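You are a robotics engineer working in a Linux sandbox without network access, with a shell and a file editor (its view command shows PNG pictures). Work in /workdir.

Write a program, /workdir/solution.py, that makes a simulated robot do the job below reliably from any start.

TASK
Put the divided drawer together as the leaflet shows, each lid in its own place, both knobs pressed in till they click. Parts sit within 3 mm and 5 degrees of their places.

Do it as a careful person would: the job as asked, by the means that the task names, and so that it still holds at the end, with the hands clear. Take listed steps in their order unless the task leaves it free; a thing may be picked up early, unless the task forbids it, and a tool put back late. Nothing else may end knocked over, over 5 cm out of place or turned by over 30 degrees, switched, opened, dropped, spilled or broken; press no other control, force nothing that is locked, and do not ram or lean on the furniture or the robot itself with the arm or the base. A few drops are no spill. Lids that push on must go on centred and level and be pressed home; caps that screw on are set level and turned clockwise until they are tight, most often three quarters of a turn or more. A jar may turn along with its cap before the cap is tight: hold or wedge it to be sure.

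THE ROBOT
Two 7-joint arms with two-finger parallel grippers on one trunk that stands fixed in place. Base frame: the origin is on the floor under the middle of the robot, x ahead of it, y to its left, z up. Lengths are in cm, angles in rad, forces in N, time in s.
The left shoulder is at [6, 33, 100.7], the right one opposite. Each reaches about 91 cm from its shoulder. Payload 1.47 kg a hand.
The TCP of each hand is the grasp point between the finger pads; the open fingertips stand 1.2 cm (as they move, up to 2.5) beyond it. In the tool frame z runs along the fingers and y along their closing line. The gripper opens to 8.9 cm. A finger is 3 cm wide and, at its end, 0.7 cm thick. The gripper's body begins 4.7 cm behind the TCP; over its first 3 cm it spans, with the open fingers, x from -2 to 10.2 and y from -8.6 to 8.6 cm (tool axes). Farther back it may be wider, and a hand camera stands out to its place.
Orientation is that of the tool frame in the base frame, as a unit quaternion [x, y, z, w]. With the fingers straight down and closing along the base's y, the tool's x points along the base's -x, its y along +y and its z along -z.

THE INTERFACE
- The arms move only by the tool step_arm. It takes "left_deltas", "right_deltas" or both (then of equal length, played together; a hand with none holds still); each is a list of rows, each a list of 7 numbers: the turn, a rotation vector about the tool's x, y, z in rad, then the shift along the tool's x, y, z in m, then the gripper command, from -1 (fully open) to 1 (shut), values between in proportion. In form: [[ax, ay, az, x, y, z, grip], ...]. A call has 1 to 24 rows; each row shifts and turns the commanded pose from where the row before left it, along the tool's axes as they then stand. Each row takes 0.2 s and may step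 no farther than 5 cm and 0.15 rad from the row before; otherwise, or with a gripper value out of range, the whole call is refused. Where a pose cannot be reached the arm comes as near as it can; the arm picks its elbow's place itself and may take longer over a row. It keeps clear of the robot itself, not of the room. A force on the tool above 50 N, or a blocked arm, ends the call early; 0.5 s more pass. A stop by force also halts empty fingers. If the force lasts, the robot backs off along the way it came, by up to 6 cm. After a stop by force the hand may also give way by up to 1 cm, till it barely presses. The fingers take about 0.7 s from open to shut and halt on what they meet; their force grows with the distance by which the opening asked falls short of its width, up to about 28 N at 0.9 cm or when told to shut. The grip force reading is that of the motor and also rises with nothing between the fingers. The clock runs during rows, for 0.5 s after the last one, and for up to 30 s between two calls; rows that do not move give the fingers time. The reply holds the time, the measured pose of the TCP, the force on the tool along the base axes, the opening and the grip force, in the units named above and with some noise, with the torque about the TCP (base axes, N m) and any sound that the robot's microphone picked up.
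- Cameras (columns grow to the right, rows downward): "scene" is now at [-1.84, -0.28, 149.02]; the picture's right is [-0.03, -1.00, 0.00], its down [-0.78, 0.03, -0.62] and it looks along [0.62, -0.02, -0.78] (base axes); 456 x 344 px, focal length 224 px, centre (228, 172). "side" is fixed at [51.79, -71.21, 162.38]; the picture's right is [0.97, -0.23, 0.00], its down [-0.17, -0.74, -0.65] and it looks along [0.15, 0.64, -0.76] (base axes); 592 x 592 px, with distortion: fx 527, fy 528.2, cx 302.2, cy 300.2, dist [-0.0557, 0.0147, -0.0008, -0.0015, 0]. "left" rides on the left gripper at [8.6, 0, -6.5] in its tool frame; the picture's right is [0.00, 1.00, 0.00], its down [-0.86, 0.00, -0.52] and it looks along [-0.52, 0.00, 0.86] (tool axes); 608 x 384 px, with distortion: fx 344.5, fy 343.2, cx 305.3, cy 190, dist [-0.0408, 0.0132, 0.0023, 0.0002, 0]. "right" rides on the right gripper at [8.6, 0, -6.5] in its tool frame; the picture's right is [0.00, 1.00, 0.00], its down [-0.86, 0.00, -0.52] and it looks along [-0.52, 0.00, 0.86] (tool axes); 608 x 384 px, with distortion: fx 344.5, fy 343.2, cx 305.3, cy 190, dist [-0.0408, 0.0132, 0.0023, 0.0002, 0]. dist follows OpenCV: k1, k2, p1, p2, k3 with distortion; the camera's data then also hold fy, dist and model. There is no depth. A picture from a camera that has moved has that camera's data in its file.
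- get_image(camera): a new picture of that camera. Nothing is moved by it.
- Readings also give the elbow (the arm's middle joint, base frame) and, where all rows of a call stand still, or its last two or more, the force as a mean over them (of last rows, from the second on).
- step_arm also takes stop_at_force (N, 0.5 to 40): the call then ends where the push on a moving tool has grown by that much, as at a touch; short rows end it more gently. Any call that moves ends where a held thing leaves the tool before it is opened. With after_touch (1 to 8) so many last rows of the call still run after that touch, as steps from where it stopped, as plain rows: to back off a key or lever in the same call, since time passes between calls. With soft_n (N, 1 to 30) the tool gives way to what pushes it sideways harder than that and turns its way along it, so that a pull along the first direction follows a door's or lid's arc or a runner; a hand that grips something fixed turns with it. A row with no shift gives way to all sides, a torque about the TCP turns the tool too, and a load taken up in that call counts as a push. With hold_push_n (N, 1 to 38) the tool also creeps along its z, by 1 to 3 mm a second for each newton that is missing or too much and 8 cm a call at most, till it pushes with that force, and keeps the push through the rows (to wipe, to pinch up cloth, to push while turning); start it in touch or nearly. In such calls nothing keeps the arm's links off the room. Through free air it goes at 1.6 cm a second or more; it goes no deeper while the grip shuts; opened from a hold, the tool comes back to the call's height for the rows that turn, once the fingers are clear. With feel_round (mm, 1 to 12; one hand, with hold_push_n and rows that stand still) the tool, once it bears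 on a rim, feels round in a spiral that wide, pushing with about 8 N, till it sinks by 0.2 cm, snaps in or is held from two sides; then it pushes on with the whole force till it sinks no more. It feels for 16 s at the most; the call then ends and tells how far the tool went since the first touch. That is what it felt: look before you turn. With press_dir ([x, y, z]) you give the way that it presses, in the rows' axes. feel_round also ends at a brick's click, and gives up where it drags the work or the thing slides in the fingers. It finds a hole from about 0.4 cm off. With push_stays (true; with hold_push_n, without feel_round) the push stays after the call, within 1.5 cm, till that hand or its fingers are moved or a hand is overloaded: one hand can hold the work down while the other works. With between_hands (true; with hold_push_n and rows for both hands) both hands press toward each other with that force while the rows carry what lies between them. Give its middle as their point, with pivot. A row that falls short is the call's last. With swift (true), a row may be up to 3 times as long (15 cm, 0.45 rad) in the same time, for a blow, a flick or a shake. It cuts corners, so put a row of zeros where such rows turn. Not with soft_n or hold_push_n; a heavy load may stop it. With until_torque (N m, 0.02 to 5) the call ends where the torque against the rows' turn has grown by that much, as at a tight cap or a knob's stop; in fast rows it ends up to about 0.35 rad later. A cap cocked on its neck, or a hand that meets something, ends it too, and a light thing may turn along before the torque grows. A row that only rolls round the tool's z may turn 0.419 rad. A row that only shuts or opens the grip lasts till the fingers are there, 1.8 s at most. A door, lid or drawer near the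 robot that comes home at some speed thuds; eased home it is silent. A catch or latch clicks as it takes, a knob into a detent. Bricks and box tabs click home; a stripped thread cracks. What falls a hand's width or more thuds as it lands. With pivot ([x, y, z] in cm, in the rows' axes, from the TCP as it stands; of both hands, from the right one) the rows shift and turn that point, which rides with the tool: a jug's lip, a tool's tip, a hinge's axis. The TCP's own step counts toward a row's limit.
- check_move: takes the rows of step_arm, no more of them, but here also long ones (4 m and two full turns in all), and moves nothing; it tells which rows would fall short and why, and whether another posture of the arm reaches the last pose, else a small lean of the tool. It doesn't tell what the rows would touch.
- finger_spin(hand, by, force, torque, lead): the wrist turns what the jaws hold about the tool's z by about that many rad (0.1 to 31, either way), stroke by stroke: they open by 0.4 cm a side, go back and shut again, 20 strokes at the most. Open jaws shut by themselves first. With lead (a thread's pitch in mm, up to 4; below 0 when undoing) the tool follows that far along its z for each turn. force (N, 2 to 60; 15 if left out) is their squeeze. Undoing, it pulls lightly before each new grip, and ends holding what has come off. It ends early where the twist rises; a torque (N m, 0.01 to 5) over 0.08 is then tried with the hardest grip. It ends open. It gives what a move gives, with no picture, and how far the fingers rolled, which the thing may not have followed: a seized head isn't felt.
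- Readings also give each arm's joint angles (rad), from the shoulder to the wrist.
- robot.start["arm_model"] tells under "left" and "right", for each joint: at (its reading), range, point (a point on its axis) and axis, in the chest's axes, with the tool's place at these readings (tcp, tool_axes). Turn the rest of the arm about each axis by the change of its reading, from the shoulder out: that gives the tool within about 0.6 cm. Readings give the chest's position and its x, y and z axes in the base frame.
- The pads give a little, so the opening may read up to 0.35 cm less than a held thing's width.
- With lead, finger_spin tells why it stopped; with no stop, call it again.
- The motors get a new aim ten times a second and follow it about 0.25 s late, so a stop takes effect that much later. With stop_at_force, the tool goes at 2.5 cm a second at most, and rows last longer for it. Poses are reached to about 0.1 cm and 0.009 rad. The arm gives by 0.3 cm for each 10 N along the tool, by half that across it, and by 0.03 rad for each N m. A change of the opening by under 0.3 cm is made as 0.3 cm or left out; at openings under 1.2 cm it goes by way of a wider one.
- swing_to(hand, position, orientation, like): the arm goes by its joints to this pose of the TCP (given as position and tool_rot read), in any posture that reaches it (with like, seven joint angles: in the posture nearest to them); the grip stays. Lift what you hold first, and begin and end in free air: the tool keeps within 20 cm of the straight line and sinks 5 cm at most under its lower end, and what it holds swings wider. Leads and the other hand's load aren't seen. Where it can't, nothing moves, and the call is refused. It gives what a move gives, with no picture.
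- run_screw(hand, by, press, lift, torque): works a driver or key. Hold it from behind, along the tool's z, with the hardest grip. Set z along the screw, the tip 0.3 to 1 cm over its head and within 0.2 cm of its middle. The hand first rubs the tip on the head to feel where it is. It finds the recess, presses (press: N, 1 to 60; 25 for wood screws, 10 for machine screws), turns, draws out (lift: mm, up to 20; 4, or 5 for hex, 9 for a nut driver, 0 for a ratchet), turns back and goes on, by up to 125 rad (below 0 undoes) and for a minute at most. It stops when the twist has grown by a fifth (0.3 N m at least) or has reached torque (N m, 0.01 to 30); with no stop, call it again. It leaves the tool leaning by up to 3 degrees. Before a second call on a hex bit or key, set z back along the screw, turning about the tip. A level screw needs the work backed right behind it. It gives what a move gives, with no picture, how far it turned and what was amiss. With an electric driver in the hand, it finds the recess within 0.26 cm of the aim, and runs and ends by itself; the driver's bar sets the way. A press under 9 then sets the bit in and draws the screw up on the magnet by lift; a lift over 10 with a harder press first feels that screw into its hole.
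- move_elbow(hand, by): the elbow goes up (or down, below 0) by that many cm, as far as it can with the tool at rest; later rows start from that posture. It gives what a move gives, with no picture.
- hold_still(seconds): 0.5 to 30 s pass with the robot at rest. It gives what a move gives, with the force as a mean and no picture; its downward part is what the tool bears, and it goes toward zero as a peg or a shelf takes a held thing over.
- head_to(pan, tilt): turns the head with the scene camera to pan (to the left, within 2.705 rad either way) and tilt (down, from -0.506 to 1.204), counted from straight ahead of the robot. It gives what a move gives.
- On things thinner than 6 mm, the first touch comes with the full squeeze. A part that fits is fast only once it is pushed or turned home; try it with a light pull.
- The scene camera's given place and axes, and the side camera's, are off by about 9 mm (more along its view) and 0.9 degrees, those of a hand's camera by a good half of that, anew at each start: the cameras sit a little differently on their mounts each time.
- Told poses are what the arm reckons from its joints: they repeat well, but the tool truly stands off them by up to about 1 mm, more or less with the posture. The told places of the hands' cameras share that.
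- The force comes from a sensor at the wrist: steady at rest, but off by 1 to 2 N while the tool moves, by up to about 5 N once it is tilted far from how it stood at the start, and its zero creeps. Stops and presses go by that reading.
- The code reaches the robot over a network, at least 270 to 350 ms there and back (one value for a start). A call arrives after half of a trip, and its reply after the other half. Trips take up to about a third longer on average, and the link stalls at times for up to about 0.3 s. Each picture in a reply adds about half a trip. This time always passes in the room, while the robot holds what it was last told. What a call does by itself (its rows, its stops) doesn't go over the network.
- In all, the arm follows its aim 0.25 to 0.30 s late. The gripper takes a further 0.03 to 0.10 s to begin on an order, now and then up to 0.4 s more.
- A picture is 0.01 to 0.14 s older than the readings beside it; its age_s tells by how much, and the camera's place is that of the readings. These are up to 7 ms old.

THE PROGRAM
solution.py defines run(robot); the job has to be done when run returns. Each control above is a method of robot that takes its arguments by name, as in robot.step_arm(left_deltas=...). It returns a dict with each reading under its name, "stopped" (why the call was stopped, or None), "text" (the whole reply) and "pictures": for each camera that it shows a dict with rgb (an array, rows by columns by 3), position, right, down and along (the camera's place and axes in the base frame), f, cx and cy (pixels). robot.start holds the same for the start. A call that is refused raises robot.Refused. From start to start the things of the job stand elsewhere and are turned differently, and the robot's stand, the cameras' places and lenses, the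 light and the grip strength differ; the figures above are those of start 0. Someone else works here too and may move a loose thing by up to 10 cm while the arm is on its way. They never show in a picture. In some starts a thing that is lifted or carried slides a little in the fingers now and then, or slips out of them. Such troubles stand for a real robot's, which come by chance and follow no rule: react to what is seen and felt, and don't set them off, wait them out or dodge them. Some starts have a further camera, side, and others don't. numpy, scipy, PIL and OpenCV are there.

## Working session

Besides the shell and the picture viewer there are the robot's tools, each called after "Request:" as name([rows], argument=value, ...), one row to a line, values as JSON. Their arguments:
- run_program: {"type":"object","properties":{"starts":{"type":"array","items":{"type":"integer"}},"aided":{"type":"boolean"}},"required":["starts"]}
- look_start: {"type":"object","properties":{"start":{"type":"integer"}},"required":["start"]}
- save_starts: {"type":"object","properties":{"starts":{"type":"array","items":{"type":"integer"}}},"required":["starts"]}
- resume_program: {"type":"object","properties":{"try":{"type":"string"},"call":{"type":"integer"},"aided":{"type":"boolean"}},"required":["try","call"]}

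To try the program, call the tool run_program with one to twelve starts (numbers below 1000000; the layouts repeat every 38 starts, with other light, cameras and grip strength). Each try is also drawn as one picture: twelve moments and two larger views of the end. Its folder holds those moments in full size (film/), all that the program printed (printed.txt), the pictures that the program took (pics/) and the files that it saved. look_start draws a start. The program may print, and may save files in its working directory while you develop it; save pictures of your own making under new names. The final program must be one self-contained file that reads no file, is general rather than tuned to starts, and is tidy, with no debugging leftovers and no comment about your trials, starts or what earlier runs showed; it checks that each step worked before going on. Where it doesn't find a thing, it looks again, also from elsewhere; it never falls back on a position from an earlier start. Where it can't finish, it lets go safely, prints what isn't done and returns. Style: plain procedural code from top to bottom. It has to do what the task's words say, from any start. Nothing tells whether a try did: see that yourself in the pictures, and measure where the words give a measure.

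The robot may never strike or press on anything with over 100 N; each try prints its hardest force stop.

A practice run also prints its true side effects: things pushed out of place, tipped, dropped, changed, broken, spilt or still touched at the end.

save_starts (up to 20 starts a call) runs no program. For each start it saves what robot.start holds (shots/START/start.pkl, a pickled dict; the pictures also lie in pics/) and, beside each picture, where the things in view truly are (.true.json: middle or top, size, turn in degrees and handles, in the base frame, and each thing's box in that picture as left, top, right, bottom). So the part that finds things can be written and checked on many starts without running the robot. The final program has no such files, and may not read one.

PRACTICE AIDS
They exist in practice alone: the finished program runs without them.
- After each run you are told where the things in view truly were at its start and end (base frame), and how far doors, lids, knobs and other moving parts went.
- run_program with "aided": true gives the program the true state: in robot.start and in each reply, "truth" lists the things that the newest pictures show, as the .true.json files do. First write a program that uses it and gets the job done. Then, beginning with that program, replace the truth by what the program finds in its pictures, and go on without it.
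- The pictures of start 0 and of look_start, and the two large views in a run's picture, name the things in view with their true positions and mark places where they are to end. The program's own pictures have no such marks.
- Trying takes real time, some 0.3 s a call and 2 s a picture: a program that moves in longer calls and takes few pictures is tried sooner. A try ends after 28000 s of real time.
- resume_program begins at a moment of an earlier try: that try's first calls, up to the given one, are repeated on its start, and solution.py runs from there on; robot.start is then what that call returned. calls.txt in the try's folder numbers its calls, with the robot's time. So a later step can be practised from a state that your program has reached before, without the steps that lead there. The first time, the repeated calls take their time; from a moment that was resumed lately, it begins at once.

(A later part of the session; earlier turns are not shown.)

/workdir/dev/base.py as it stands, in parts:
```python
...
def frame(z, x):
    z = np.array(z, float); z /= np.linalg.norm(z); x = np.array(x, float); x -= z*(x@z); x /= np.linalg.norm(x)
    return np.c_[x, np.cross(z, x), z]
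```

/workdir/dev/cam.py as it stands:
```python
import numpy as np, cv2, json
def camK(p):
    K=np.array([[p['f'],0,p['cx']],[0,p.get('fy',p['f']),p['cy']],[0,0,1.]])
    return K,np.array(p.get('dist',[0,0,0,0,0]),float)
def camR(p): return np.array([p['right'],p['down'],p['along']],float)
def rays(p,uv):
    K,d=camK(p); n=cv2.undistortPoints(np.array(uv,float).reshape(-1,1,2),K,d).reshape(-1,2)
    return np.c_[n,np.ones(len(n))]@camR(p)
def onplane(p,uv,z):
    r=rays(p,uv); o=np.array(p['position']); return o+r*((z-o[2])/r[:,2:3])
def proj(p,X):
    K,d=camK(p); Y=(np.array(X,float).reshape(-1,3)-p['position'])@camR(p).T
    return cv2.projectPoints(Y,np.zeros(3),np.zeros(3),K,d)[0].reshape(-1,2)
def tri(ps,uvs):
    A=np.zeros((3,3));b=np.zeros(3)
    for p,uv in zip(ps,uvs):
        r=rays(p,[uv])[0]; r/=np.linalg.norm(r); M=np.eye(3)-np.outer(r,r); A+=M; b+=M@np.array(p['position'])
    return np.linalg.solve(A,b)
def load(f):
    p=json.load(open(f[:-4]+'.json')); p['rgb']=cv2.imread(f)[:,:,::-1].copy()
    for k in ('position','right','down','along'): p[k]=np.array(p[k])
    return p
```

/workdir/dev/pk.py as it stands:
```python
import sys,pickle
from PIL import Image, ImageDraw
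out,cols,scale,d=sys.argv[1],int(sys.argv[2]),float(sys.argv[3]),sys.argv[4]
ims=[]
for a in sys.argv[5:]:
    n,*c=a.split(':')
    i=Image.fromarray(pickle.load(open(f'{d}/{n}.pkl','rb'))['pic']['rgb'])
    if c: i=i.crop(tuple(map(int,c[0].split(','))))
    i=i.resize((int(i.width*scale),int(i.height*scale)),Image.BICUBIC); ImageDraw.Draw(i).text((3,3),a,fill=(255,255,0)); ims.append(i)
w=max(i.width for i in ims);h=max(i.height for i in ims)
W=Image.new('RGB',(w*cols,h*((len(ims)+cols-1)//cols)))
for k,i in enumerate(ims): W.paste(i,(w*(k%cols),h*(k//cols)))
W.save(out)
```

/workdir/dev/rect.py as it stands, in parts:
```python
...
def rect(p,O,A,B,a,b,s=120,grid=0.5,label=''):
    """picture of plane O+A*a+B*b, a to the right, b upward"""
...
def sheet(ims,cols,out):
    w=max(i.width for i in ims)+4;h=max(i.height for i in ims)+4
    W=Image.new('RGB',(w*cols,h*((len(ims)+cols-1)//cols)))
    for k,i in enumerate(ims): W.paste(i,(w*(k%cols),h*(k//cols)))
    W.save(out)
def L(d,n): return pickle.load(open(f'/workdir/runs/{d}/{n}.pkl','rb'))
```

Request:
run_program(starts=[20])

```text
start 20: the program ran to its end; ended at 155 s after 83 calls; force stops 0; side effects: none; picture: runs/007_start20/film.png
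truly, at the start (base frame, cm): drawer bottom middle [41.6, 9.8, 74.5], turned 96.0 degrees; left drawer side middle [47.7, 28.5, 78.1], turned -90.0 degrees; right drawer side middle [50.7, -16.5, 78.1], turned -90.0 degrees; drawer back middle [47.0, 42.0, 77.6], turned 0.0 degrees; oak drawer front middle [47.0, 47.0, 78.1], turned 0.0 degrees; long divider middle [47.0, 37.5, 76.6], turned 0.0 degrees; long divider middle [47.0, 33.0, 76.6], turned 0.0 degrees; short divider middle [50.0, -21.0, 76.6], turned 0.0 degrees; short divider middle [50.0, -25.5, 76.6], turned 0.0 degrees; short divider middle [50.0, -30.0, 76.6], turned 0.0 degrees; short divider middle [50.0, -34.5, 76.6], turned 0.0 degrees; walnut lid middle [35.8, -38.1, 75.3], turned 59.0 degrees; maple lid middle [58.4, -44.8, 75.3], turned -165.0 degrees; cherry lid middle [56.1, -8.4, 75.3], turned 150.0 degrees; walnut knob middle [33.1, -7.9, 76.9], turned -90.0 degrees; walnut knob middle [33.1, -13.1, 76.9], turned -90.0 degrees
truly, at the end (base frame, cm): drawer bottom middle [45.8, 7.4, 74.5], turned 95.0 degrees; left drawer side middle [47.8, 28.5, 78.1], turned -90.0 degrees; right drawer side middle [50.7, -16.5, 78.1], turned -90.0 degrees; drawer back middle [47.0, 42.0, 77.6], turned 0.0 degrees; oak drawer front middle [47.0, 47.0, 78.1], turned 0.0 degrees; long divider middle [47.0, 37.5, 76.6], turned 0.0 degrees; long divider middle [47.0, 33.0, 76.6], turned 0.0 degrees; short divider middle [50.0, -21.0, 76.6], turned 0.0 degrees; short divider middle [50.0, -25.5, 76.6], turned 0.0 degrees; short divider middle [50.0, -30.0, 76.6], turned 0.0 degrees; short divider middle [50.0, -34.5, 76.6], turned 0.0 degrees; walnut lid middle [35.8, -38.1, 75.3], turned 59.0 degrees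; maple lid middle [58.4, -44.8, 75.3], turned -165.0 degrees; cherry lid middle [56.1, -8.4, 75.3], turned 150.0 degrees; walnut knob middle [33.1, -7.9, 76.9], turned -90.0 degrees; walnut knob middle [33.1, -13.1, 76.9], turned -90.0 degrees
68 -0.3    2.164  0.298  0.928  0.519] 0.0 [0.466, 0.26, -0.353, 2.142, 0.272, 0.967, 0.567] 9.01
left swing [39.945 10.    96.755] err [-0.035  0.    -0.005] [-0.003  0.002 -0.003] None 126.7 [ 1.023 -0.44  -0.298  2.561 -0.645  0.752  1.154] 0.0 [0.97, -0.438, -0.253, 2.567, -0.614, 0.737, 1.126] 8.89
left swing [41.6  9.8 85. ] err [-0.02 -0.02 -0.05] [ 0.002 -0.004  0.002] None 129.3 [ 0.876  0.032 -0.298  2.374  0.014  0.737  0.567] 0.0 [0.885, 0.031, -0.305, 2.377, 0.009, 0.731, 0.574] 8.89
left goto [41.6  9.8 75. ] err [-0.03 -0.04  1.22] [ 0.    -0.006  0.   ] stopped in row 3 (left hand): the force on the tool changed by as much as was asked; the commanded pose now lies on the row's line, as far along as the tool got 134.1 [0.0, 0.3, 0.3] [-0.05, 0.0, 0.01] 8.89
time_s: 135.6
left_position: [41.58, 9.73, 76.2]
left_tool_rot: [1.0, 0.0, 0.001, -0.001]
left_ft_force: [-5.7, 2.9, 16.8]
left_mean force: [-4.81, 2.8, 14.34]
left_wrist_torque: [0.06, 0.16, 0.02]
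left_gripper_width: 8.93
left_grasp_force: 0.3
left_joint angles: [0.843, 0.26, -0.25, 2.414, 0.136, 0
None [43.56, 9.56, 76.18] [-7.2, 0.5, 15.4] [0.07, 0.13, 0.13]
None [45.58, 9.49, 76.19] [-6.7, 0.2, 16.7] [0.01, 0.2, 0.19]
time_s: 141.4
left_position: [45.58, 9.5, 76.19]
left_tool_rot: [1.0, 0.001, 0.001, 0.002]
left_ft_force: [-6.4, -0.4, 16.3]
left_mean force: [-5.98, -0.81, 15.29]
left_wrist_torque: [0.0, 0.18, 0.17]
left_gripper_width: 8.93
left_grasp_force: 0.6
left_joint angles: [0.782, 0.346, -0.239, 2.283, 0.1
None [45.89, 8.12, 76.15] [-0.5, 0.3, 11.5] [0.04, 0.2, -0.12]
None [45.94, 7.09, 76.13] [-0.3, 7.0, 15.1] [0.46, 0.19, -0.16]
time_s: 146.7
left_position: [45.94, 7.09, 76.13]
left_tool_rot: [1.0, 0.0, 0.002, -0.007]
left_ft_force: [0.2, 6.9, 15.0]
left_mean force: [-0.01, 6.81, 15.13]
left_wrist_torque: [0.47, 0.25, -0.18]
left_gripper_width: 9.01
left_grasp_force: 1.9
left_joint angles: [0.822, 0.387, -0.237, 2.215, 0.14
None [46.19, 6.93, 76.13] [3.4, 4.9, 14.5] [0.44, 0.16, -0.35]
None [46.17, 6.9, 76.05] [3.0, 3.9, 14.0] [0.35, 0.22, -0.36]
left goto [46.17  6.9  86.05] err [-0.6  -0.04 -4.12] [-0.004  0.003  0.014] stopped in row 3 (left hand): the held thing left the tool; the commanded pose is now the measured one 152.0 [-0.3, -0.3, -0.2] [0.04, -0.04, 0.01] 8.89
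left swing [39.945 10.    96.755] err [-0.055  0.    -0.005] [-0.001 -0.002  0.004] None 154.0 [ 1.023 -0.44  -0.298  2.561 -0.645  0.752  1.154] 0.0 [1.005, -0.44, -0.281, 2.564, -0.635, 0.749, 1.152] 8.89
```

```bash
cd /workdir; grep -E "REFUSED|stopped" runs/007_start20/printed.txt | cut -c1-120; python3 dev/pk.py v/a.png 3 1 runs/007_start20 tailtop holder1 holder2 lid1 bot1 bot2 cal_right2 cal_left5 cal_left0;  python3 -c "
import sys; sys.path.insert(0,'dev')
from rect import *
ims=[]
for n in ['grip0_0','grip0_8.9','grip90_8.9','grip90_4.5','grip90_2.5','grip90_0']:
    d=L('007_start20',n); ims.append(rect(d['pic'],d['poses']['left'][0],[1,0,0],[0,0,1],(-12,12),(-3.5,24),s=22,grid=2,label=n))
sheet(ims,3,'v/b.png')
"
```

```text
right REFUSED [ 48.    -17.989 106.002] it found no way there; nothing moved 3.279525464533728e-14
left goto [41.6  9.8 75. ] err [-0.03 -0.04  1.22] [ 0.    -0.006  0.   ] stopped in row 3 (left hand): the force on the
left goto [46.17  6.9  86.05] err [-0.6  -0.04 -4.12] [-0.004  0.003  0.014] stopped in row 3 (left hand): the held thin
```

View /workdir/v/a.png

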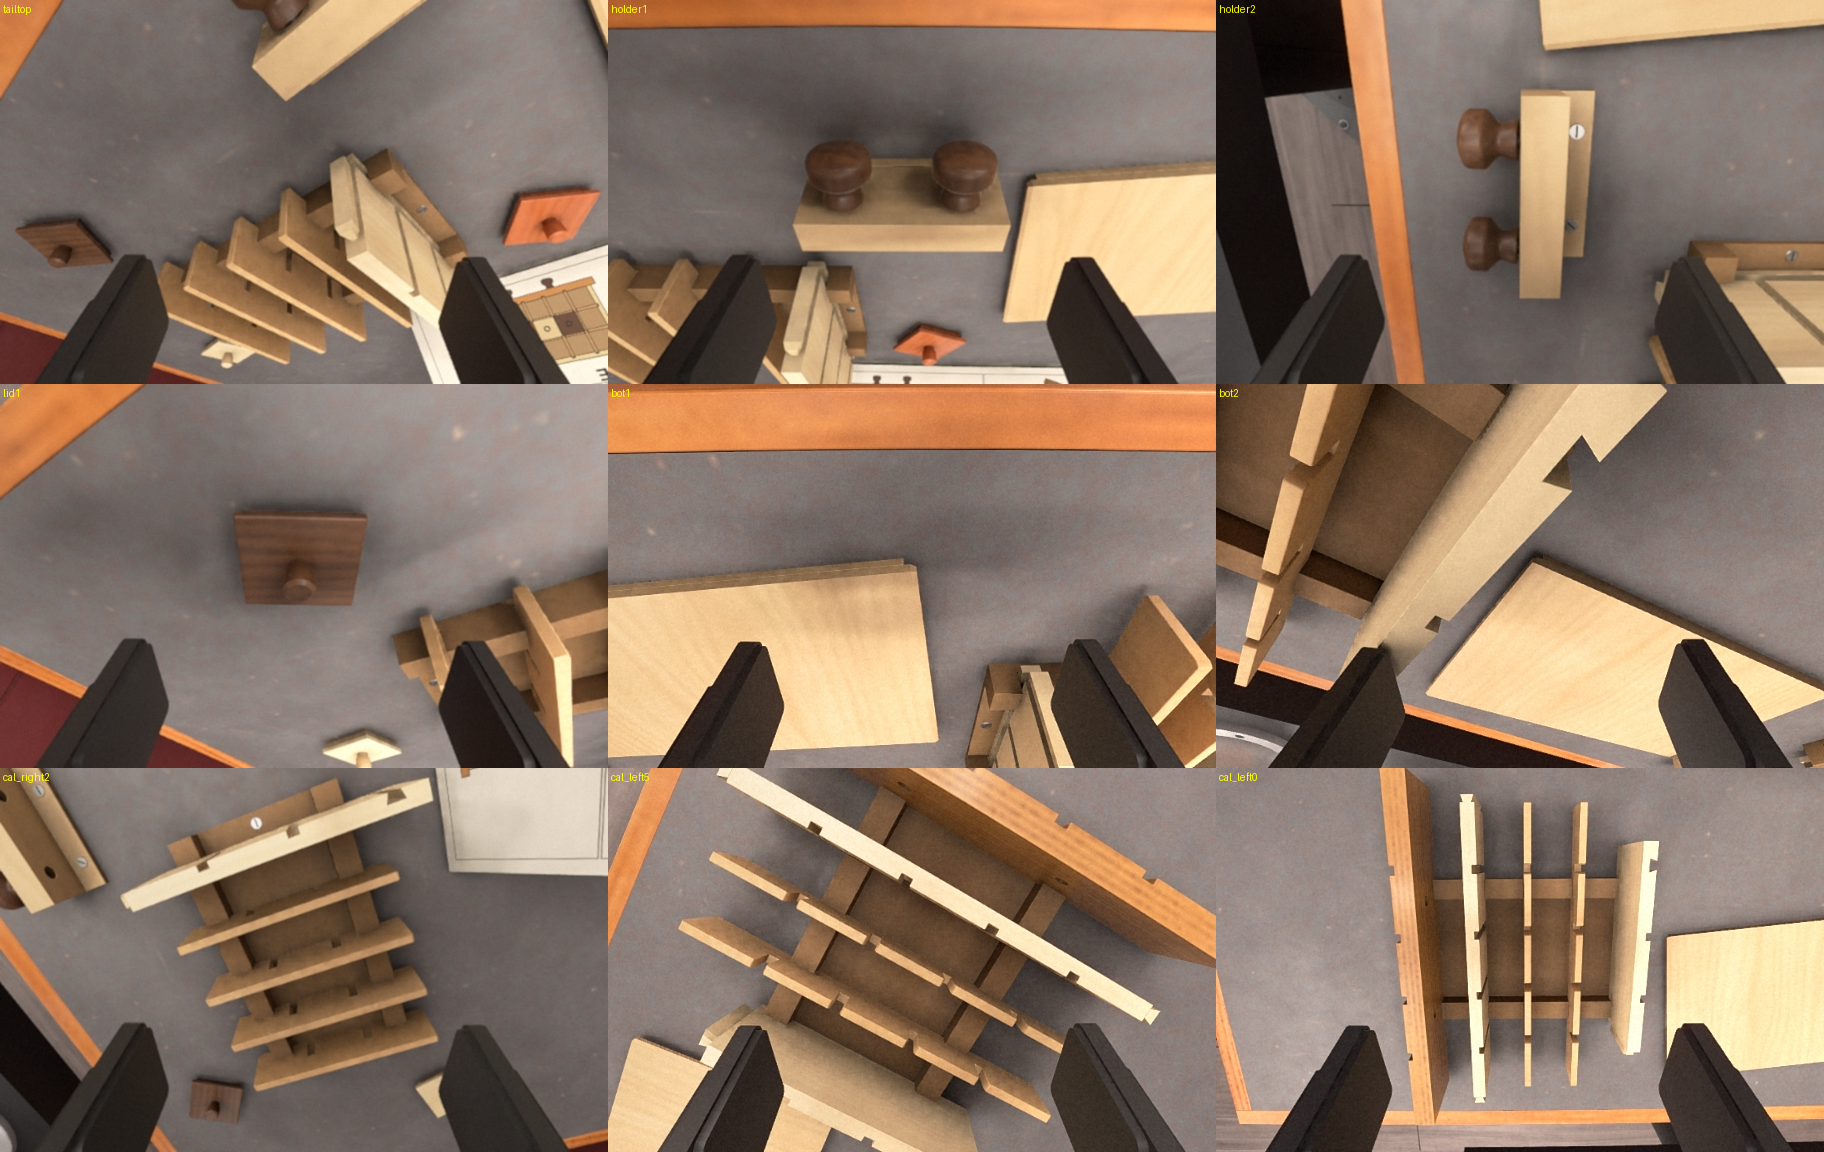

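View /workdir/v/b.png

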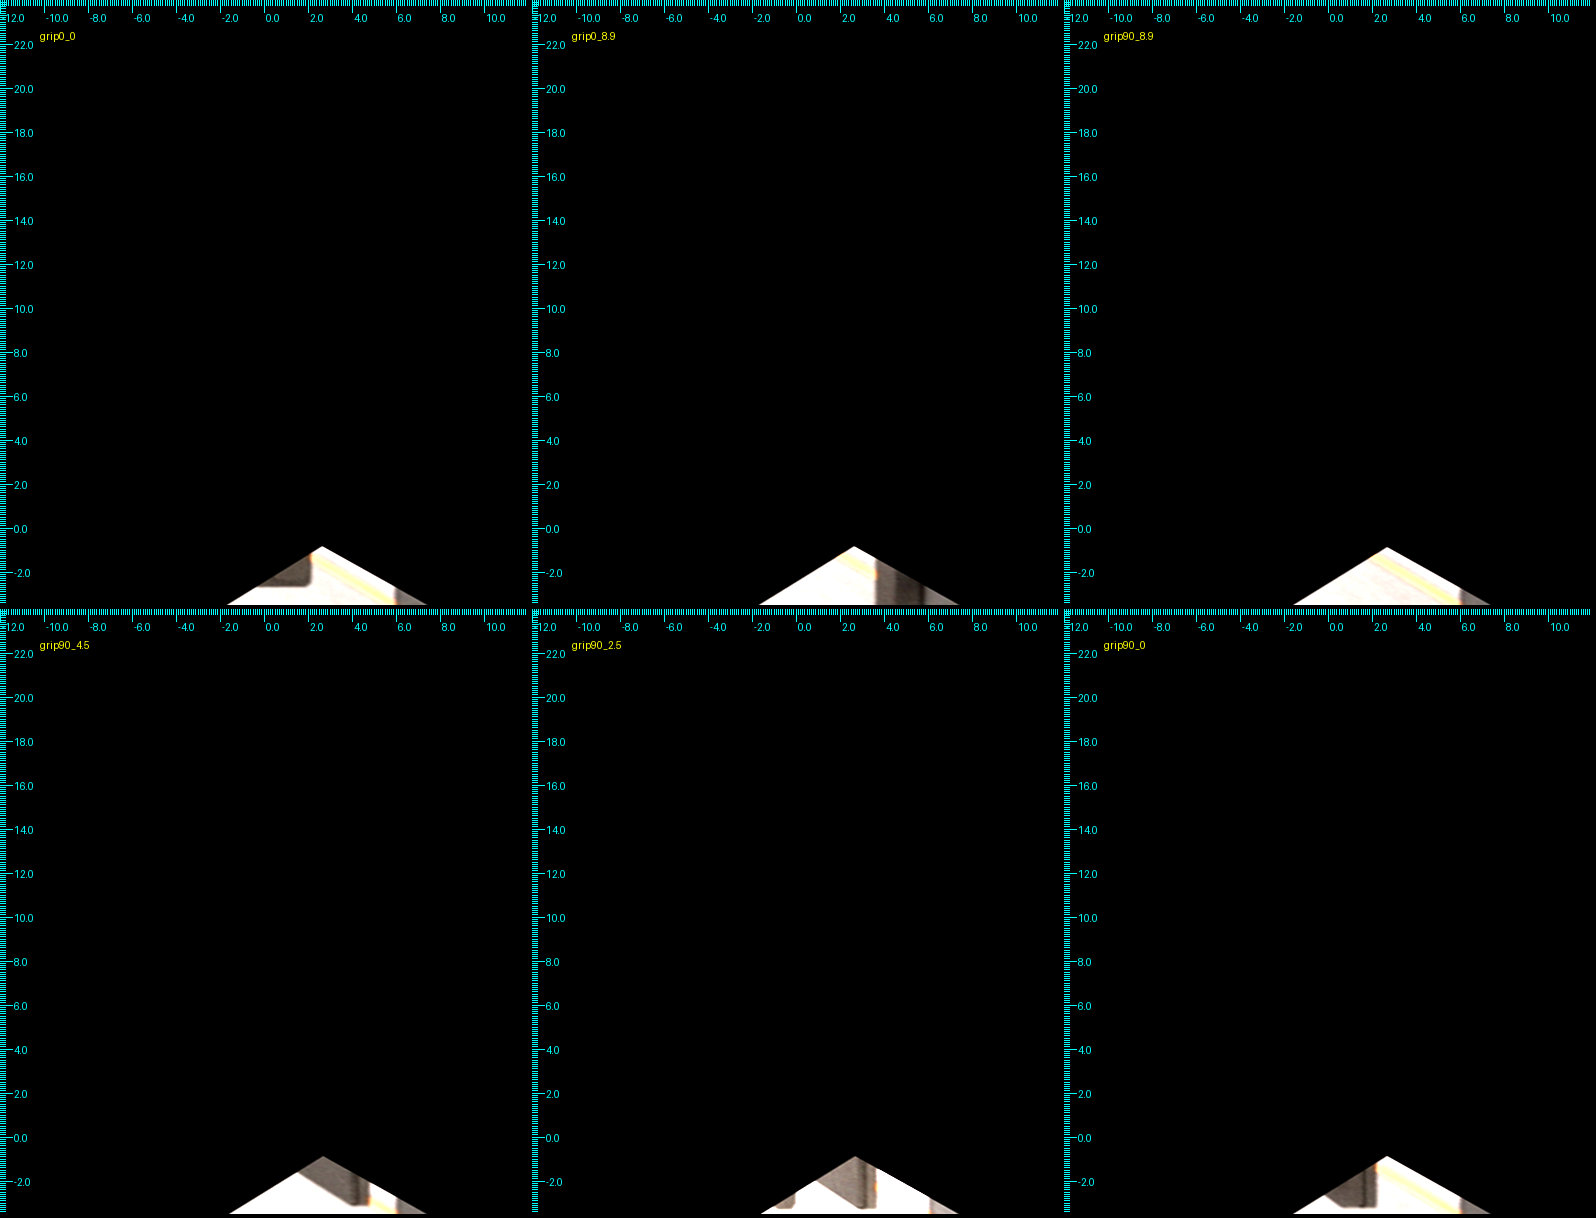

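```bash
cd /workdir
mkdir -p src; cat > src/10_geometry.py <<'E'
"""Puts the divided drawer together as its leaflet shows.

Every part is known by a solid model. The hand cameras are calibrated on the racks, and the
models' edges are fitted to their pictures to find the parts on the table, in the fingers and in
the drawer. The joints are then closed by touch, and each is checked before the next step.
Lengths are in cm; poses are 4 x 4 matrices in the base frame unless said otherwise.
"""
import itertools

import cv2
import numpy as np
from scipy.spatial import ConvexHull
from scipy.spatial.transform import Rotation


# ---------------------------------------------------------------- poses

def rotation(vector):
    angle = np.linalg.norm(vector)
    if angle < 1e-12:
        return np.eye(3)
    x, y, z = np.asarray(vector) / angle
    k = np.array([[0, -z, y], [z, 0, -x], [-y, x, 0]])
    return np.eye(3) + np.sin(angle) * k + (1 - np.cos(angle)) * k @ k


def rotation_vector(matrix):
    return Rotation.from_matrix(matrix[:3, :3]).as_rotvec()


def pose(matrix, position):
    result = np.eye(4)
    result[:3, :3] = matrix
    result[:3, 3] = position
    return result


def shift(x=0.0, y=0.0, z=0.0):
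    return pose(np.eye(3), [x, y, z])


def turn(x=0.0, y=0.0, z=0.0):
    """The turn by a rotation vector given in degrees."""
    return pose(rotation(np.radians([x, y, z])), 0)


def inverse(T):
    return pose(T[:3, :3].T, -T[:3, :3].T @ T[:3, 3])


def apply(T, points):
    return np.asarray(points, float) @ T[:3, :3].T + T[:3, 3]


def from_twist(twist):
    return pose(rotation(twist[3:]), twist[:3])


def to_twist(T):
    return np.r_[T[:3, 3], rotation_vector(T)]


def heading(T):
    return np.degrees(np.arctan2(T[1, 0], T[0, 0]))


def wrap(angle, period=360.0):
    return (angle + period / 2) % period - period / 2


def distance(A, B):
    return np.linalg.norm(A[:3, 3] - B[:3, 3])


def angle_between(A, B):
    return np.degrees(np.linalg.norm(rotation_vector(inverse(A) @ B)))


def between(A, B, share):
    return pose(A[:3, :3] @ rotation(share * rotation_vector(inverse(A) @ B)),
                A[:3, 3] + share * (B[:3, 3] - A[:3, 3]))


# ---------------------------------------------------------------- solids made of convex pieces

MOST_FACES = 14


def box(xs, ys, zs):
    return np.array(list(itertools.product(xs, ys, zs)), float)


def faces_of(corners):
    """Rows (normal, offset) that are negative inside the piece, padded to one length."""
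    faces = []
    for face in ConvexHull(corners).equations:
        if not any(np.abs(face - other).max() < 1e-5 for other in faces):
            faces.append(face)
    return np.array(faces + [[0, 0, 0, -1e3]] * (MOST_FACES - len(faces)))


def depth_inside(faces, points):
    """How far each point lies inside the union of the pieces; below zero, about how far outside."""
    return -(faces[..., :3] @ points.T + faces[..., 3:]).max(1).min(0)


def solid(pieces, spacing=0.22, plain=()):
    """The pieces' faces, and points with tangents along the true edges of their union.

    Pieces in `plain` hide things and stand in the way, but give no edges.
    """
    faces = np.array([faces_of(piece) for piece in list(pieces) + list(plain)])
    points, tangents, edges = [np.zeros((0, 3))], [np.zeros((0, 3))], [np.zeros(0, int)]
    ring = np.radians(np.arange(3, 360, 10))
    for corners, own in zip(pieces, faces):
        touching = np.abs(corners @ own[:, :3].T + own[:, 3]) < 1e-5
        for i, j in itertools.combinations(range(len(corners)), 2):
            length = np.linalg.norm(corners[j] - corners[i])
            if (touching[i] & touching[j]).sum() < 2 or length < 0.29:
                continue
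            tangent = (corners[j] - corners[i]) / length
            count = max(2, int(round(length / spacing)))
            along = corners[i] + np.outer(np.linspace(0.13, length - 0.13, count), tangent)
            normal = own[touching[i] & touching[j]][0, :3]
            around = 0.02 * (np.outer(np.cos(ring), normal) + np.outer(np.sin(ring), np.cross(tangent, normal)))
            filled = (depth_inside(faces, (along[:, None] + around).reshape(-1, 3)) > 0).reshape(count, -1).sum(1)
            along = along[(np.abs(filled - 18) > 2) & (filled < 34)]
            points.append(along)
            tangents.append(np.tile(tangent, (len(along), 1)))
            edges.append(np.full(len(along), len(edges)))
    points, tangents, edges = np.vstack(points), np.vstack(tangents), np.concatenate(edges)
    _, first = np.unique(np.round(points, 2) + 0.0, axis=0, return_index=True)
    first.sort()
    corners = np.vstack(list(pieces) + list(plain))
    return dict(pieces=list(pieces) + list(plain), faces=faces, points=points[first], tangents=tangents[first],
                edges=edges[first], low=corners.min(0), high=corners.max(0))


E
cat > src/20_models.py <<'E'
# ---------------------------------------------------------------- the parts
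# A board's frame has x along it, y across it and z up from the middle of its foot. The drawer's
# frame is the bottom's: x from the front to the back, y to the left, z up from the table.

PITCH = 5.2
INNER_WIDTH, INNER_DEPTH = 25.4, 15.0
FLOOR, WALL_TOP, DIVIDER_HEIGHT = 1.0, 7.0, 4.0
WALL, FRONT_WALL, DIVIDER = 1.1, 1.8, 0.6
GROOVE, GROOVE_DEPTH = 0.7, 0.4
BOTTOM_HALF = (8.05, 13.15)
MIDDLE = -0.55
COLUMNS = PITCH * np.array([-1.5, -0.5, 0.5, 1.5])
ROWS = PITCH * np.array([-0.5, 0.5])
TAIL_TOP = 6.0
HOLE_HEIGHT = 3.9
LID_HALF, LID_PLUG, LID_TOP, PEG_TOP, PEG = 2.55, 0.5, 1.0, 2.6, 1.3
KNOB = 2.6


def lands(start, end, cuts, width):
    """The stretches between cuts of the given width."""
    marks = [start] + [c + s * width / 2 for c in cuts for s in (-1, 1)] + [end]
    return list(zip(marks[::2], marks[1::2]))


def prism(outline, zs):
    return np.array([(x, y, z) for x, y in outline for z in zs], float)


def upright(outline, ys):
    return np.array([(x, y, z) for x, z in outline for y in ys], float)


def dovetail(root, length, neck, tip, z_full, z_end, chamfer=0.12):
    """A sliding tail whose end at z_end is chamfered; length is signed along x."""
    sign, up = np.sign(length), np.sign(z_end - z_full)
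    full = [(root, -neck / 2), (root, neck / 2), (root + length, -tip / 2), (root + length, tip / 2)]
    small = [(x - sign * chamfer * (x != root), y - np.sign(y) * chamfer) for x, y in full]
    return [prism(full, (z_full, z_end - 0.3 * up)), np.r_[prism(full, [z_end - 0.3 * up]), prism(small, [z_end])]]


def bottom_model():
    x, y = BOTTOM_HALF
    tongue = np.r_[box((-x, x), (-y + 0.15, y - 0.15), (0.5, FLOOR)), box((-x, x), (-y, y), (0.6, FLOOR - 0.1))]
    return solid([box((-x, x), (-y + 0.5, y - 0.5), (0, 0.5)), tongue])


def side_model(inward):
    """x counts from the middle of the drawer's inside; the grooves open toward y = inward."""
    front, rear, slot = -INNER_DEPTH / 2, 9.9, INNER_DEPTH / 2 + WALL / 2
    outer, face = -WALL / 2, WALL / 2
    deep, shallow, zs = face - 0.55, face - GROOVE_DEPTH, (FLOOR + 0.04, WALL_TOP)
    pieces = [box((front, rear), (outer, deep), (0, WALL_TOP)), box((front, rear), (deep, face), (0, 0.46)),
              prism([(slot + 0.5, deep), (slot + 0.34, face), (rear, face), (rear, deep)], zs),
              prism([(slot - 0.5, deep), (slot - 0.34, face), (ROWS[1] + GROOVE / 2, face),
                     (ROWS[1] + GROOVE / 2, deep)], zs)]
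    pieces += [box(xs, (deep, face), zs) for xs in lands(front, rear, ROWS, GROOVE)[:2]]
    pieces += [box((x - GROOVE / 2, x + GROOVE / 2), (deep, shallow), zs) for x in ROWS]
    pieces += dovetail(front, -0.8, 0.6, 1.0, FLOOR, TAIL_TOP)
    return solid([piece * [1, inward, 1] for piece in pieces])


def back_model():
    half, zs, floor = INNER_WIDTH / 2, (0, WALL_TOP - FLOOR), WALL / 2 - GROOVE_DEPTH
    pieces = [box((-half, half), (-WALL / 2, floor), zs)]
    pieces += [box(xs, (floor, WALL / 2), zs) for xs in lands(-half, half, COLUMNS, GROOVE)]
    for sign in (-1, 1):
        pieces += dovetail(sign * half, sign * 0.5, 0.6, 0.88, zs[1], 0)
    return solid(pieces)


def front_model():
    half, slot, face = 14.9, (INNER_WIDTH + WALL) / 2, FRONT_WALL / 2
    deep, floor, stop = face - 0.85, face - GROOVE_DEPTH, TAIL_TOP + 0.05
    inner = COLUMNS[-1] + GROOVE / 2
    pieces = [box((-half, half), (-face, deep), (0, WALL_TOP)), box((-inner, inner), (deep, floor), (0, WALL_TOP)),
              box((-inner, inner), (floor, face), (0, FLOOR))]
    pieces += [box(xs, (floor, face), (FLOOR, WALL_TOP)) for xs in lands(-half, half, COLUMNS, GROOVE)[1:-1]]
    for sign in (-1, 1):
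        ends = [prism([(inner, deep), (inner, face), (slot - 0.35, face), (slot - 0.56, deep)], (0, stop)),
                prism([(half, deep), (half, face), (slot + 0.35, face), (slot + 0.56, deep)], (0, stop)),
                box((inner, half), (deep, face), (stop, WALL_TOP))]
        pieces += [piece * [sign, 1, 1] for piece in ends]
    return solid(pieces)


def divider_model(length, cuts, slots_up):
    c, top, middle, half = 0.15, DIVIDER_HEIGHT, DIVIDER_HEIGHT / 2 - 0.05, length / 2
    outlines = [[(-half + c, 0), (half - c, 0), (half, c), (half, middle), (-half, middle), (-half, c)]]
    outlines += [[(a, middle), (b, middle), (b, top - c), (b - c, top), (a + c, top), (a, top - c)]
                 for a, b in lands(-half, half, cuts, GROOVE)]
    if not slots_up:
        outlines = [[(x, top - z) for x, z in outline] for outline in outlines]
    return solid([upright(outline, (-DIVIDER / 2, DIVIDER / 2)) for outline in outlines])


def round_piece(radii, zs):
    around = np.radians(np.arange(0, 360, 30))
    return np.array([(r * np.cos(a), r * np.sin(a), z) for r, z in zip(radii, zs) for a in around])


def lid_model():
    square = (-LID_HALF, LID_HALF)
    plug = np.r_[box((-2.1, 2.1), (-2.1, 2.1), [0]), box((-2.25, 2.25), (-2.25, 2.25), (0.25, LID_PLUG))]
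    return solid([box(square, square, (LID_PLUG, LID_TOP))],
                 plain=[plug, round_piece((PEG / 2, PEG / 2), (LID_TOP, PEG_TOP))])


def rack_model(slots):
    """slots: (y, thickness) of the boards, which stand on the plate between blocks."""
    low, high = min(y - t / 2 for y, t in slots) - 1.6, max(y + t / 2 for y, t in slots) + 1.6
    marks = [low] + sorted(y + s * (t / 2 + 0.05) for y, t in slots for s in (-1, 1)) + [high]
    blocks = [box((s * 4.2, s * 6.0), ys, (0.6, 2.0)) for s in (-1, 1) for ys in zip(marks[::2], marks[1::2])]
    return solid([box((-6, 6), (low, high), (0, 0.6))] + blocks)


E
cat > src/30_vision.py <<'E'
# ---------------------------------------------------------------- fitting models to pictures
# A body is a dict: its pose T in its parent's frame (a body, a hand's name or None) and a model.

CAMERA_MOUNT = pose(np.array([[0, 1, 0], [-0.8557, 0, -0.5175], [-0.5175, 0, 0.8557]]).T, [8.6, 0, -6.5])


def body(name, model, T, parent=None):
    return dict(name=name, model=model, T=T, parent=parent)


def chain(thing):
    """The thing and the bodies that it rides on, and the hand (or None) that they all hang on."""
    links = []
    while isinstance(thing, dict):
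        links.append(thing)
        thing = thing["parent"]
    return links, thing


def place_of(thing, hands=None):
    links, hand = chain(thing)
    T = hands[hand] if hand else np.eye(4)
    for link in reversed(links):
        T = T @ link["T"]
    return T


def make_view(picture, mount, hands, hand=None, hiding=()):
    """A picture made ready for fitting. `mount` is the correction of its camera's told pose."""
    axes = np.array([picture["right"], picture["down"], picture["along"]], float).T
    told = pose(Rotation.from_matrix(axes).as_matrix(), picture["position"])
    hands = dict(hands)
    if hand:
        hands[hand] = told @ inverse(CAMERA_MOUNT)
    smooth = cv2.GaussianBlur(picture["rgb"].astype(np.float32), (0, 0), 0.8)
    grey = smooth.mean(2, keepdims=True)
    colour = np.concatenate([grey, smooth[..., :1] - smooth[..., 2:], smooth[..., 1:2] - grey], 2)
    colour[..., 1] *= 0.6
    slopes = [cv2.Sobel(colour, cv2.CV_32F, *order, ksize=3, scale=1 / 8) for order in ((1, 0), (0, 1))]
    noise = np.median(np.linalg.norm(slopes[0], axis=2))
    return dict(rgb=picture["rgb"], slopes=slopes, noise=max(noise, 0.5), told=told, hand=hand, hands=hands,
                mount=mount, error=body("error", None, np.eye(4)), hiding=list(hiding),
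                focal=np.array([picture["f"], picture.get("fy", picture["f"])]),
                centre=np.array([picture["cx"], picture["cy"]]) - 0.5,
                dist=np.array(picture.get("dist", np.zeros(5)), float))


def camera_of(view):
    return view["told"] @ view["error"]["T"] @ view["mount"]["T"]


def seen_place(view, thing):
    """The thing's pose in the camera's frame. What the camera's own hand holds shares its error."""
    if view["hand"] and chain(thing)[1] == view["hand"]:
        return inverse(view["told"] @ view["mount"]["T"]) @ place_of(thing, view["hands"])
    return inverse(camera_of(view)) @ place_of(thing, view["hands"])


def project(view, points):
    """Pixels of points given in the camera's frame."""
    xy = np.clip(points[..., :2] / np.maximum(points[..., 2:], 0.5), -1.6, 1.6)
    x, y = xy[..., 0], xy[..., 1]
    k1, k2, p1, p2, k3 = view["dist"]
    r2 = x * x + y * y
    gain = 1 + r2 * (k1 + r2 * (k2 + r2 * k3))
    bent = np.stack([x * gain + 2 * p1 * x * y + p2 * (r2 + 2 * x * x),
                     y * gain + p1 * (r2 + 2 * y * y) + 2 * p2 * x * y], -1)
    return bent * view["focal"] + view["centre"]


def in_picture(view, pixels, margin=3):
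    height, width = view["rgb"].shape[:2]
    return ((pixels >= margin) & (pixels <= [width - 1 - margin, height - 1 - margin])).all(-1)


def sample(image, pixels):
    flat = pixels.reshape(-1, 2).astype(np.float32)
    flat = np.r_[flat, np.zeros((-len(flat) % 1024, 2), np.float32)].reshape(-1, 1024, 2)
    values = cv2.remap(image, flat, None, cv2.INTER_LINEAR).reshape(-1, *image.shape[2:])
    return values[:pixels.size // 2].reshape(pixels.shape[:-1] + image.shape[2:])


def crosses(faces, eye, points):
    """Whether the line from each point to the eye runs through one of the convex pieces."""
    near = (faces[..., :3] @ points.T + faces[..., 3:] + 0.004).astype(np.float32)
    far = (faces[..., :3] @ eye + faces[..., 3] + 0.004).astype(np.float32)[..., None]
    share = near / np.where(near == far, 1e-9, near - far)
    enters = np.where(near > 0, np.where(far > 0, 2, share), 0).max(1)
    leaves = np.where((near <= 0) & (far > 0), share, 1).min(1)
    return (enters < leaves).any(0)


def hidden(view, points, things):
    """Which points (camera frame) lie behind any of the things."""
    result = np.zeros(len(points), bool)
    for thing in list(things) + view["hiding"]:
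        model, back = thing["model"], inverse(seen_place(view, thing))
        local = apply(back, points)
        bounds = np.c_[np.r_[np.eye(3), -np.eye(3)], np.r_[-model["high"], model["low"]] - 0.01]
        open_ = np.flatnonzero(~result & crosses(bounds[None], back[:3, 3], local))
        if len(open_):
            result[open_] = crosses(model["faces"], back[:3, 3], local[open_])
    return result


def edge_points(view, thing, things, step=4.0):
    """The thing's edge points that the camera sees, about `step` pixels apart: indices, pixels, normals."""
    model, T = thing["model"], seen_place(view, thing)
    points = apply(T, model["points"])
    pixels = project(view, points)
    along = project(view, points + 0.02 * model["tangents"] @ T[:3, :3].T) - pixels
    scale = np.linalg.norm(along, axis=1) / 0.02
    stride = np.clip(np.round(step / (0.22 * scale + 1e-6)), 1, 6)
    index = np.flatnonzero((points[:, 2] > 2) & in_picture(view, pixels) & (np.arange(len(points)) % stride == 0)
                           & (scale * points[:, 2] > 0.2 * view["focal"][0]))
    index = index[~hidden(view, points[index], things)]
    return index, pixels[index], along[index][:, ::-1] * [1, -1] / (0.02 * scale[index, None])


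def edge_strength(view, pixels, normals):
    """The picture's slope across edges with the given normals, less what runs the wrong way."""
    gx, gy = (sample(slope, pixels) for slope in view["slopes"])
    across = np.linalg.norm(gx * normals[..., :1] + gy * normals[..., 1:], axis=-1)
    lengthwise = np.linalg.norm(gx * normals[..., 1:] - gy * normals[..., :1], axis=-1)
    return across, lengthwise


def find_edges(view, pixels, normals, reach):
    """The three likeliest edges on each normal: offsets in pixels, and weights from 0 to 1."""
    offsets = np.arange(-np.ceil(reach) - 1, np.ceil(reach) + 1.1, 1.0)
    beside = normals[:, None, None, ::-1] * [1, -1] * np.array([-1.0, 0.0, 1.0])[:, None]
    spots = pixels[:, None, None] + normals[:, None, None] * offsets[:, None, None] + beside
    across, lengthwise = (a.mean(2) for a in edge_strength(view, spots, normals[:, None, None]))
    left, middle, right = across[:, :-2], across[:, 1:-1], across[:, 2:]
    peak = (middle > left) & (middle >= right) & (middle > 1.5 * lengthwise[:, 1:-1])
    over = np.maximum(middle / view["noise"] - 2.0, 0)
    weight = peak * over ** 2 / (over ** 2 + 16)
    exact = offsets[1:-1] + 0.5 * (right - left) / np.maximum(2 * middle - left - right, 1e-6) * peak
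    best = np.argsort(-weight * np.exp(-0.5 * (exact / reach) ** 2), 1)[:, :3]
    return np.take_along_axis(exact, best, 1), np.take_along_axis(weight, best, 1)


def match(view, targets, things, reach):
    """Candidate picture edges for the seen edge points of each target."""
    seen = [(thing, *edge_points(view, thing, things)) for thing in targets]
    seen = [entry for entry in seen if len(entry[1])]
    if not seen:
        return []
    all_pixels, all_normals = (np.vstack([entry[k] for entry in seen]) for k in (2, 3))
    matches = []
    for thing, index, pixels, normals in seen:
        gap = all_pixels[None].astype(np.float32) - pixels[:, None].astype(np.float32)
        across = np.abs(gap[..., 0] * normals[:, :1] + gap[..., 1] * normals[:, 1:])
        lengthwise = np.abs(gap[..., 0] * normals[:, 1:] - gap[..., 1] * normals[:, :1])
        crowded = ((across > 0.8) & (across < 3.5) & (lengthwise < 4) & (np.abs(normals @ all_normals.T) > 0.9)).any(1)
        offsets, weights = find_edges(view, pixels, normals, reach)
        edges = thing["model"]["edges"][index]
        trust = np.where(crowded, 0.15, 1.0) / np.sqrt(1 + np.bincount(edges)[edges] / 4)
        matches.append(dict(view=view, thing=thing, index=index, normals=normals, trust=trust, weights=weights,
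                            found=(pixels * normals).sum(1)[:, None] + offsets))
    return matches


def match_rows(entry, columns):
    """A match's misses in pixels, and how they change with the twists of the bodies in `columns`."""
    view, thing, normals = entry["view"], entry["thing"], entry["normals"]
    points = apply(seen_place(view, thing), thing["model"]["points"][entry["index"]])
    misses = entry["found"] - (project(view, points) * normals).sum(1)[:, None]
    pull = np.c_[normals, -(normals * points[:, :2]).sum(1) / points[:, 2]] * view["focal"][0] / points[:, 2:]
    links, hand = chain(thing)
    movers = [(link, seen_place(view, link), 1) for link in links] + [(view["mount"], np.eye(4), -1)]
    if not (hand and hand == view["hand"]):
        movers.append((view["error"], inverse(view["mount"]["T"]), -1))
    rows = np.zeros((len(points), 6 * len(columns)))
    for mover, T, sign in movers:
        if id(mover) in columns:
            local = pull @ T[:3, :3]
            k = 6 * columns[id(mover)]
            rows[:, k:k + 6] = sign * np.c_[local, np.cross(apply(inverse(T), points), local)]
    return misses, rows


def fit(views, targets, things, free, reaches=(6, 3, 2)):
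    """Moves the free bodies until the targets' edges lie on the pictures' edges.

    `free` lists (body, spread): how far it may be off along and about its own axes (cm, degrees).
    Each target is left with "support", the share of its seen edges that were found, and "seen".
    """
    columns = {id(mover): k for k, (mover, _) in enumerate(free)}
    priors = [mover["T"].copy() for mover, _ in free]
    stiffness = np.concatenate([np.maximum(np.r_[s[:3], np.radians(s[3:])], 1e-5) ** -2.0 for _, s in free])
    for reach in reaches:
        matches = [entry for view in views for entry in match(view, targets, things, reach + 1)]
        for width in np.geomspace(0.6 * reach, max(0.25 * reach, 0.6), 4):
            normal = np.diag(stiffness)
            gradient = -stiffness * np.concatenate([to_twist(inverse(prior) @ mover["T"])
                                                    for prior, (mover, _) in zip(priors, free)])
            for entry in matches:
                misses, rows = match_rows(entry, columns)
                likely = entry["weights"] * np.exp(-0.5 * (misses / width) ** 2)
                weights = likely / (likely.sum(1, keepdims=True) + 0.15) * entry["trust"][:, None] / 0.5 ** 2
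                normal += rows.T @ (rows * weights.sum(1)[:, None])
                gradient += rows.T @ (weights * misses).sum(1)
            for (mover, _), twist in zip(free, np.linalg.solve(normal, gradient).reshape(-1, 6)):
                mover["T"] = mover["T"] @ from_twist(twist)
    for thing in targets:
        own = [entry for entry in matches if entry["thing"] is thing]
        hits = [((np.abs(match_rows(entry, {})[0]) < 1.2) & (entry["weights"] > 0.1)).any(1) for entry in own]
        thing["seen"] = sum(len(hit) for hit in hits)
        thing["support"] = sum(hit.sum() for hit in hits) / max(thing["seen"], 1)
    spreads = np.sqrt(np.diag(np.linalg.inv(normal))).reshape(-1, 6)
    for (mover, _), spread in zip(free, spreads):
        mover["spread"] = np.r_[spread[:3], np.degrees(spread[3:])]
    return matches


E
cat > dev/vis.py <<'E'
import glob,pickle,time
for f in sorted(glob.glob('/workdir/src/*.py')): exec(compile(open(f).read(),f,'exec'))
np.set_printoptions(precision=3, suppress=True, linewidth=170)
def tw(T): t=to_twist(T); return np.r_[t[:3],np.degrees(t[3:])]
def draw(view,targets,things,scale=2,crop=None,matches=None):
    im=cv2.resize(view['rgb'],None,fx=scale,fy=scale,interpolation=cv2.INTER_CUBIC)
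    for e in match(view,targets,things,3):
        mis,_=match_rows(e,{}); ok=((np.abs(mis)<1.0)&(e['weights']>0.1)).any(1)
        px=project(view,apply(seen_place(view,e['thing']),e['thing']['model']['points'][e['index']]))
        for p,o in zip(px,ok): cv2.circle(im,tuple(int(x) for x in np.round(((p+0.5)*scale-0.5)*16)),14,(0,255,0) if o else (255,0,255),-1,cv2.LINE_AA,4)
    if crop: im=im[int(crop[1]*scale):int(crop[3]*scale),int(crop[0]*scale):int(crop[2]*scale)]
    return im
def save(ims,cols,out):
    h=max(i.shape[0] for i in ims);w=max(i.shape[1] for i in ims)
    W=np.zeros((h*((len(ims)+cols-1)//cols),w*cols,3),'u1')
    for k,i in enumerate(ims): W[h*(k//cols):h*(k//cols)+i.shape[0],w*(k%cols):w*(k%cols)+i.shape[1]]=i
    cv2.imwrite(out,W[:,:,::-1])
E
cat > dev/t1.py <<'E'
exec(open('/workdir/dev/vis.py').read())
t0=time.time()
M=dict(bottom=bottom_model(),left=side_model(-1),right=side_model(1),back=back_model(),front=front_model(),long=divider_model(26.1,COLUMNS,True),short=divider_model(15.7,ROWS,False),lid=lid_model())
M['lrack']=rack_model([(28.5-38,1.1),(33-38,.6),(37.5-38,.6),(42-38,1.1),(47-38,1.8)])
M['rrack']=rack_model([(-16.5+25.5,1.1)]+[(y+25.5,.6) for y in (-21,-25.5,-30,-34.5)])
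print(time.time()-t0,{k:len(m['points']) for k,m in M.items()})
def fingers(h,w):
    tip=1.2+np.sqrt(30.25-(w/2-0.9)**2)-4.204
    return body('fingers',solid([],plain=[box((-1.75,1.75),(s*(w/2-0.1),s*(w/2+1.4)),(-6,tip+0.2)) for s in (-1,1)]),np.eye(4),h)
def scene():
    lr=body('lrack',M['lrack'],shift(47,38,74)); rr=body('rrack',M['rrack'],shift(50,-25.5,74))
    B=[lr,rr,body('left',M['left'],shift(-0.1,-9.5,.6),lr),body('long1',M['long'],shift(0,-5,.6),lr),body('long2',M['long'],shift(0,-.5,.6),lr),body('back',M['back'],shift(0,4,.6)@turn(z=180),lr),body('front',M['front'],shift(0,9,.6),lr),
     body('right',M['right'],shift(-0.1,9,.6),rr)]+[body(f'short{i}',M['short'],shift(0,4.5-4.5*i,.6),rr) for i in range(4)]+[body('bottom',M['bottom'],shift(41.6,9.8,74)@turn(z=6))]
    return B
def ld(run,n,h,mount,w=8.89):
    d=pickle.load(open(f'/workdir/runs/{run}/{n}.pkl','rb'))
    return make_view(d['pic'],mount,{k:pose(v[1],v[0]) for k,v in d['poses'].items()},h,[fingers(h,w)])
if __name__=='__main__':
  ims=[]
  for h in ('left','right'):
    B=scene(); mount=body('mount',None,np.eye(4))
    V=[ld('007_start20',f'cal_{h}{i}',h,mount) for i in range(7)]
    T=[b for b in B if b['parent'] is (B[0] if h=='left' else B[1])]
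    t0=time.time()
    fit(V,T,B,[(mount,[.6,.6,.6,.6,.6,.6])],reaches=(10,6,4))
    print(tw(mount['T']),time.time()-t0)
    fit(V,T,B,[(mount,[.6,.6,.6,.6,.6,.6]),(T[0]['parent'],[.3,.3,.3,.2,.2,.2])]+[(b,[.1,.03,.01,.3,0,.1]) for b in T]+[(v['error'],[.02,.02,.02,.03,.03,.03]) for v in V],reaches=(4,2,2))
    print(tw(mount['T']),mount['spread'],time.time()-t0)
    print(tw(T[0]['parent']['T']))
    for b in T: print(b['name'],tw(b['T']),b['seen'],round(b['support'],2))
    for v in V: print(tw(v['error']['T']))
    ims+=[draw(V[i],B,B,1.5) for i in (1,2)]
  save(ims,2,'/workdir/v/a.png')
E
python3 dev/t1.py
```

```text
0.26258111000061035 {'bottom': 1366, 'left': 1240, 'right': 1240, 'back': 1296, 'front': 1464, 'long': 764, 'short': 474, 'lid': 192, 'lrack': 1576, 'rrack': 1562}
[-0.119  0.281  0.21  -0.135 -0.007  0.359] 2.0142362117767334
[-0.161  0.236  0.214 -0.134  0.254  0.364] [0.014 0.016 0.042 0.021 0.03  0.082] 3.989201545715332
[47.027 37.9   73.917 -0.156  0.102  0.043]
left [-0.045 -9.522  0.6   -0.041  0.    -0.046] 1668 0.9
long1 [-0.001 -5.012  0.597 -0.183  0.    -0.012] 2401 0.86
long2 [-0.    -0.521  0.6   -0.373  0.     0.005] 2524 0.86
back [  -0.023    4.027    0.611    0.       0.339 -179.976] 2895 0.85
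front [-0.028  9.026  0.592  0.134 -0.     0.031] 1763 0.94
[-0.01  -0.001 -0.025 -0.002 -0.007 -0.017]
[ 0.013 -0.     0.038 -0.017 -0.001  0.002]
[-0.009 -0.002 -0.017  0.009 -0.005 -0.012]
[-0.003  0.02  -0.024  0.01  -0.002  0.027]
[ 0.016 -0.011  0.03   0.018 -0.013  0.006]
[-0.003 -0.006  0.012 -0.017  0.019 -0.007]
[-0.005  0.001 -0.014 -0.     0.01  -0.001]
[ 0.007  0.375  0.434  0.519  0.1   -0.545] 1.0313794612884521
[-0.018  0.411  0.295  0.528  0.192 -0.452] [0.018 0.018 0.044 0.029 0.039 0.106] 2.019883155822754
[ 49.969 -25.539  74.125   0.072   0.116   0.016]
right [-0.038  9.044  0.601  0.182  0.     0.072] 1757 0.89
short0 [-0.005  4.534  0.599  0.272 -0.     0.004] 1416 0.87
short1 [-0.013 -0.006  0.608 -0.341 -0.    -0.019] 1431 0.94
short2 [-0.023 -4.528  0.602 -0.649  0.     0.004] 1402 0.89
short3 [-0.024 -9.043  0.59  -0.682  0.    -0.044] 1117 0.92
[ 0.005 -0.008  0.01   0.006 -0.006  0.01 ]
[ 0.01   0.004  0.011 -0.01   0.005  0.001]
[-0.002  0.007 -0.016  0.011  0.004 -0.018]
[-0.016  0.018 -0.036  0.017 -0.01   0.045]
[ 0.001 -0.005  0.004  0.007 -0.013 -0.013]
[-0.007 -0.014  0.024 -0.019  0.004 -0.028]
[ 0.008 -0.001  0.004 -0.012  0.016  0.003]
```

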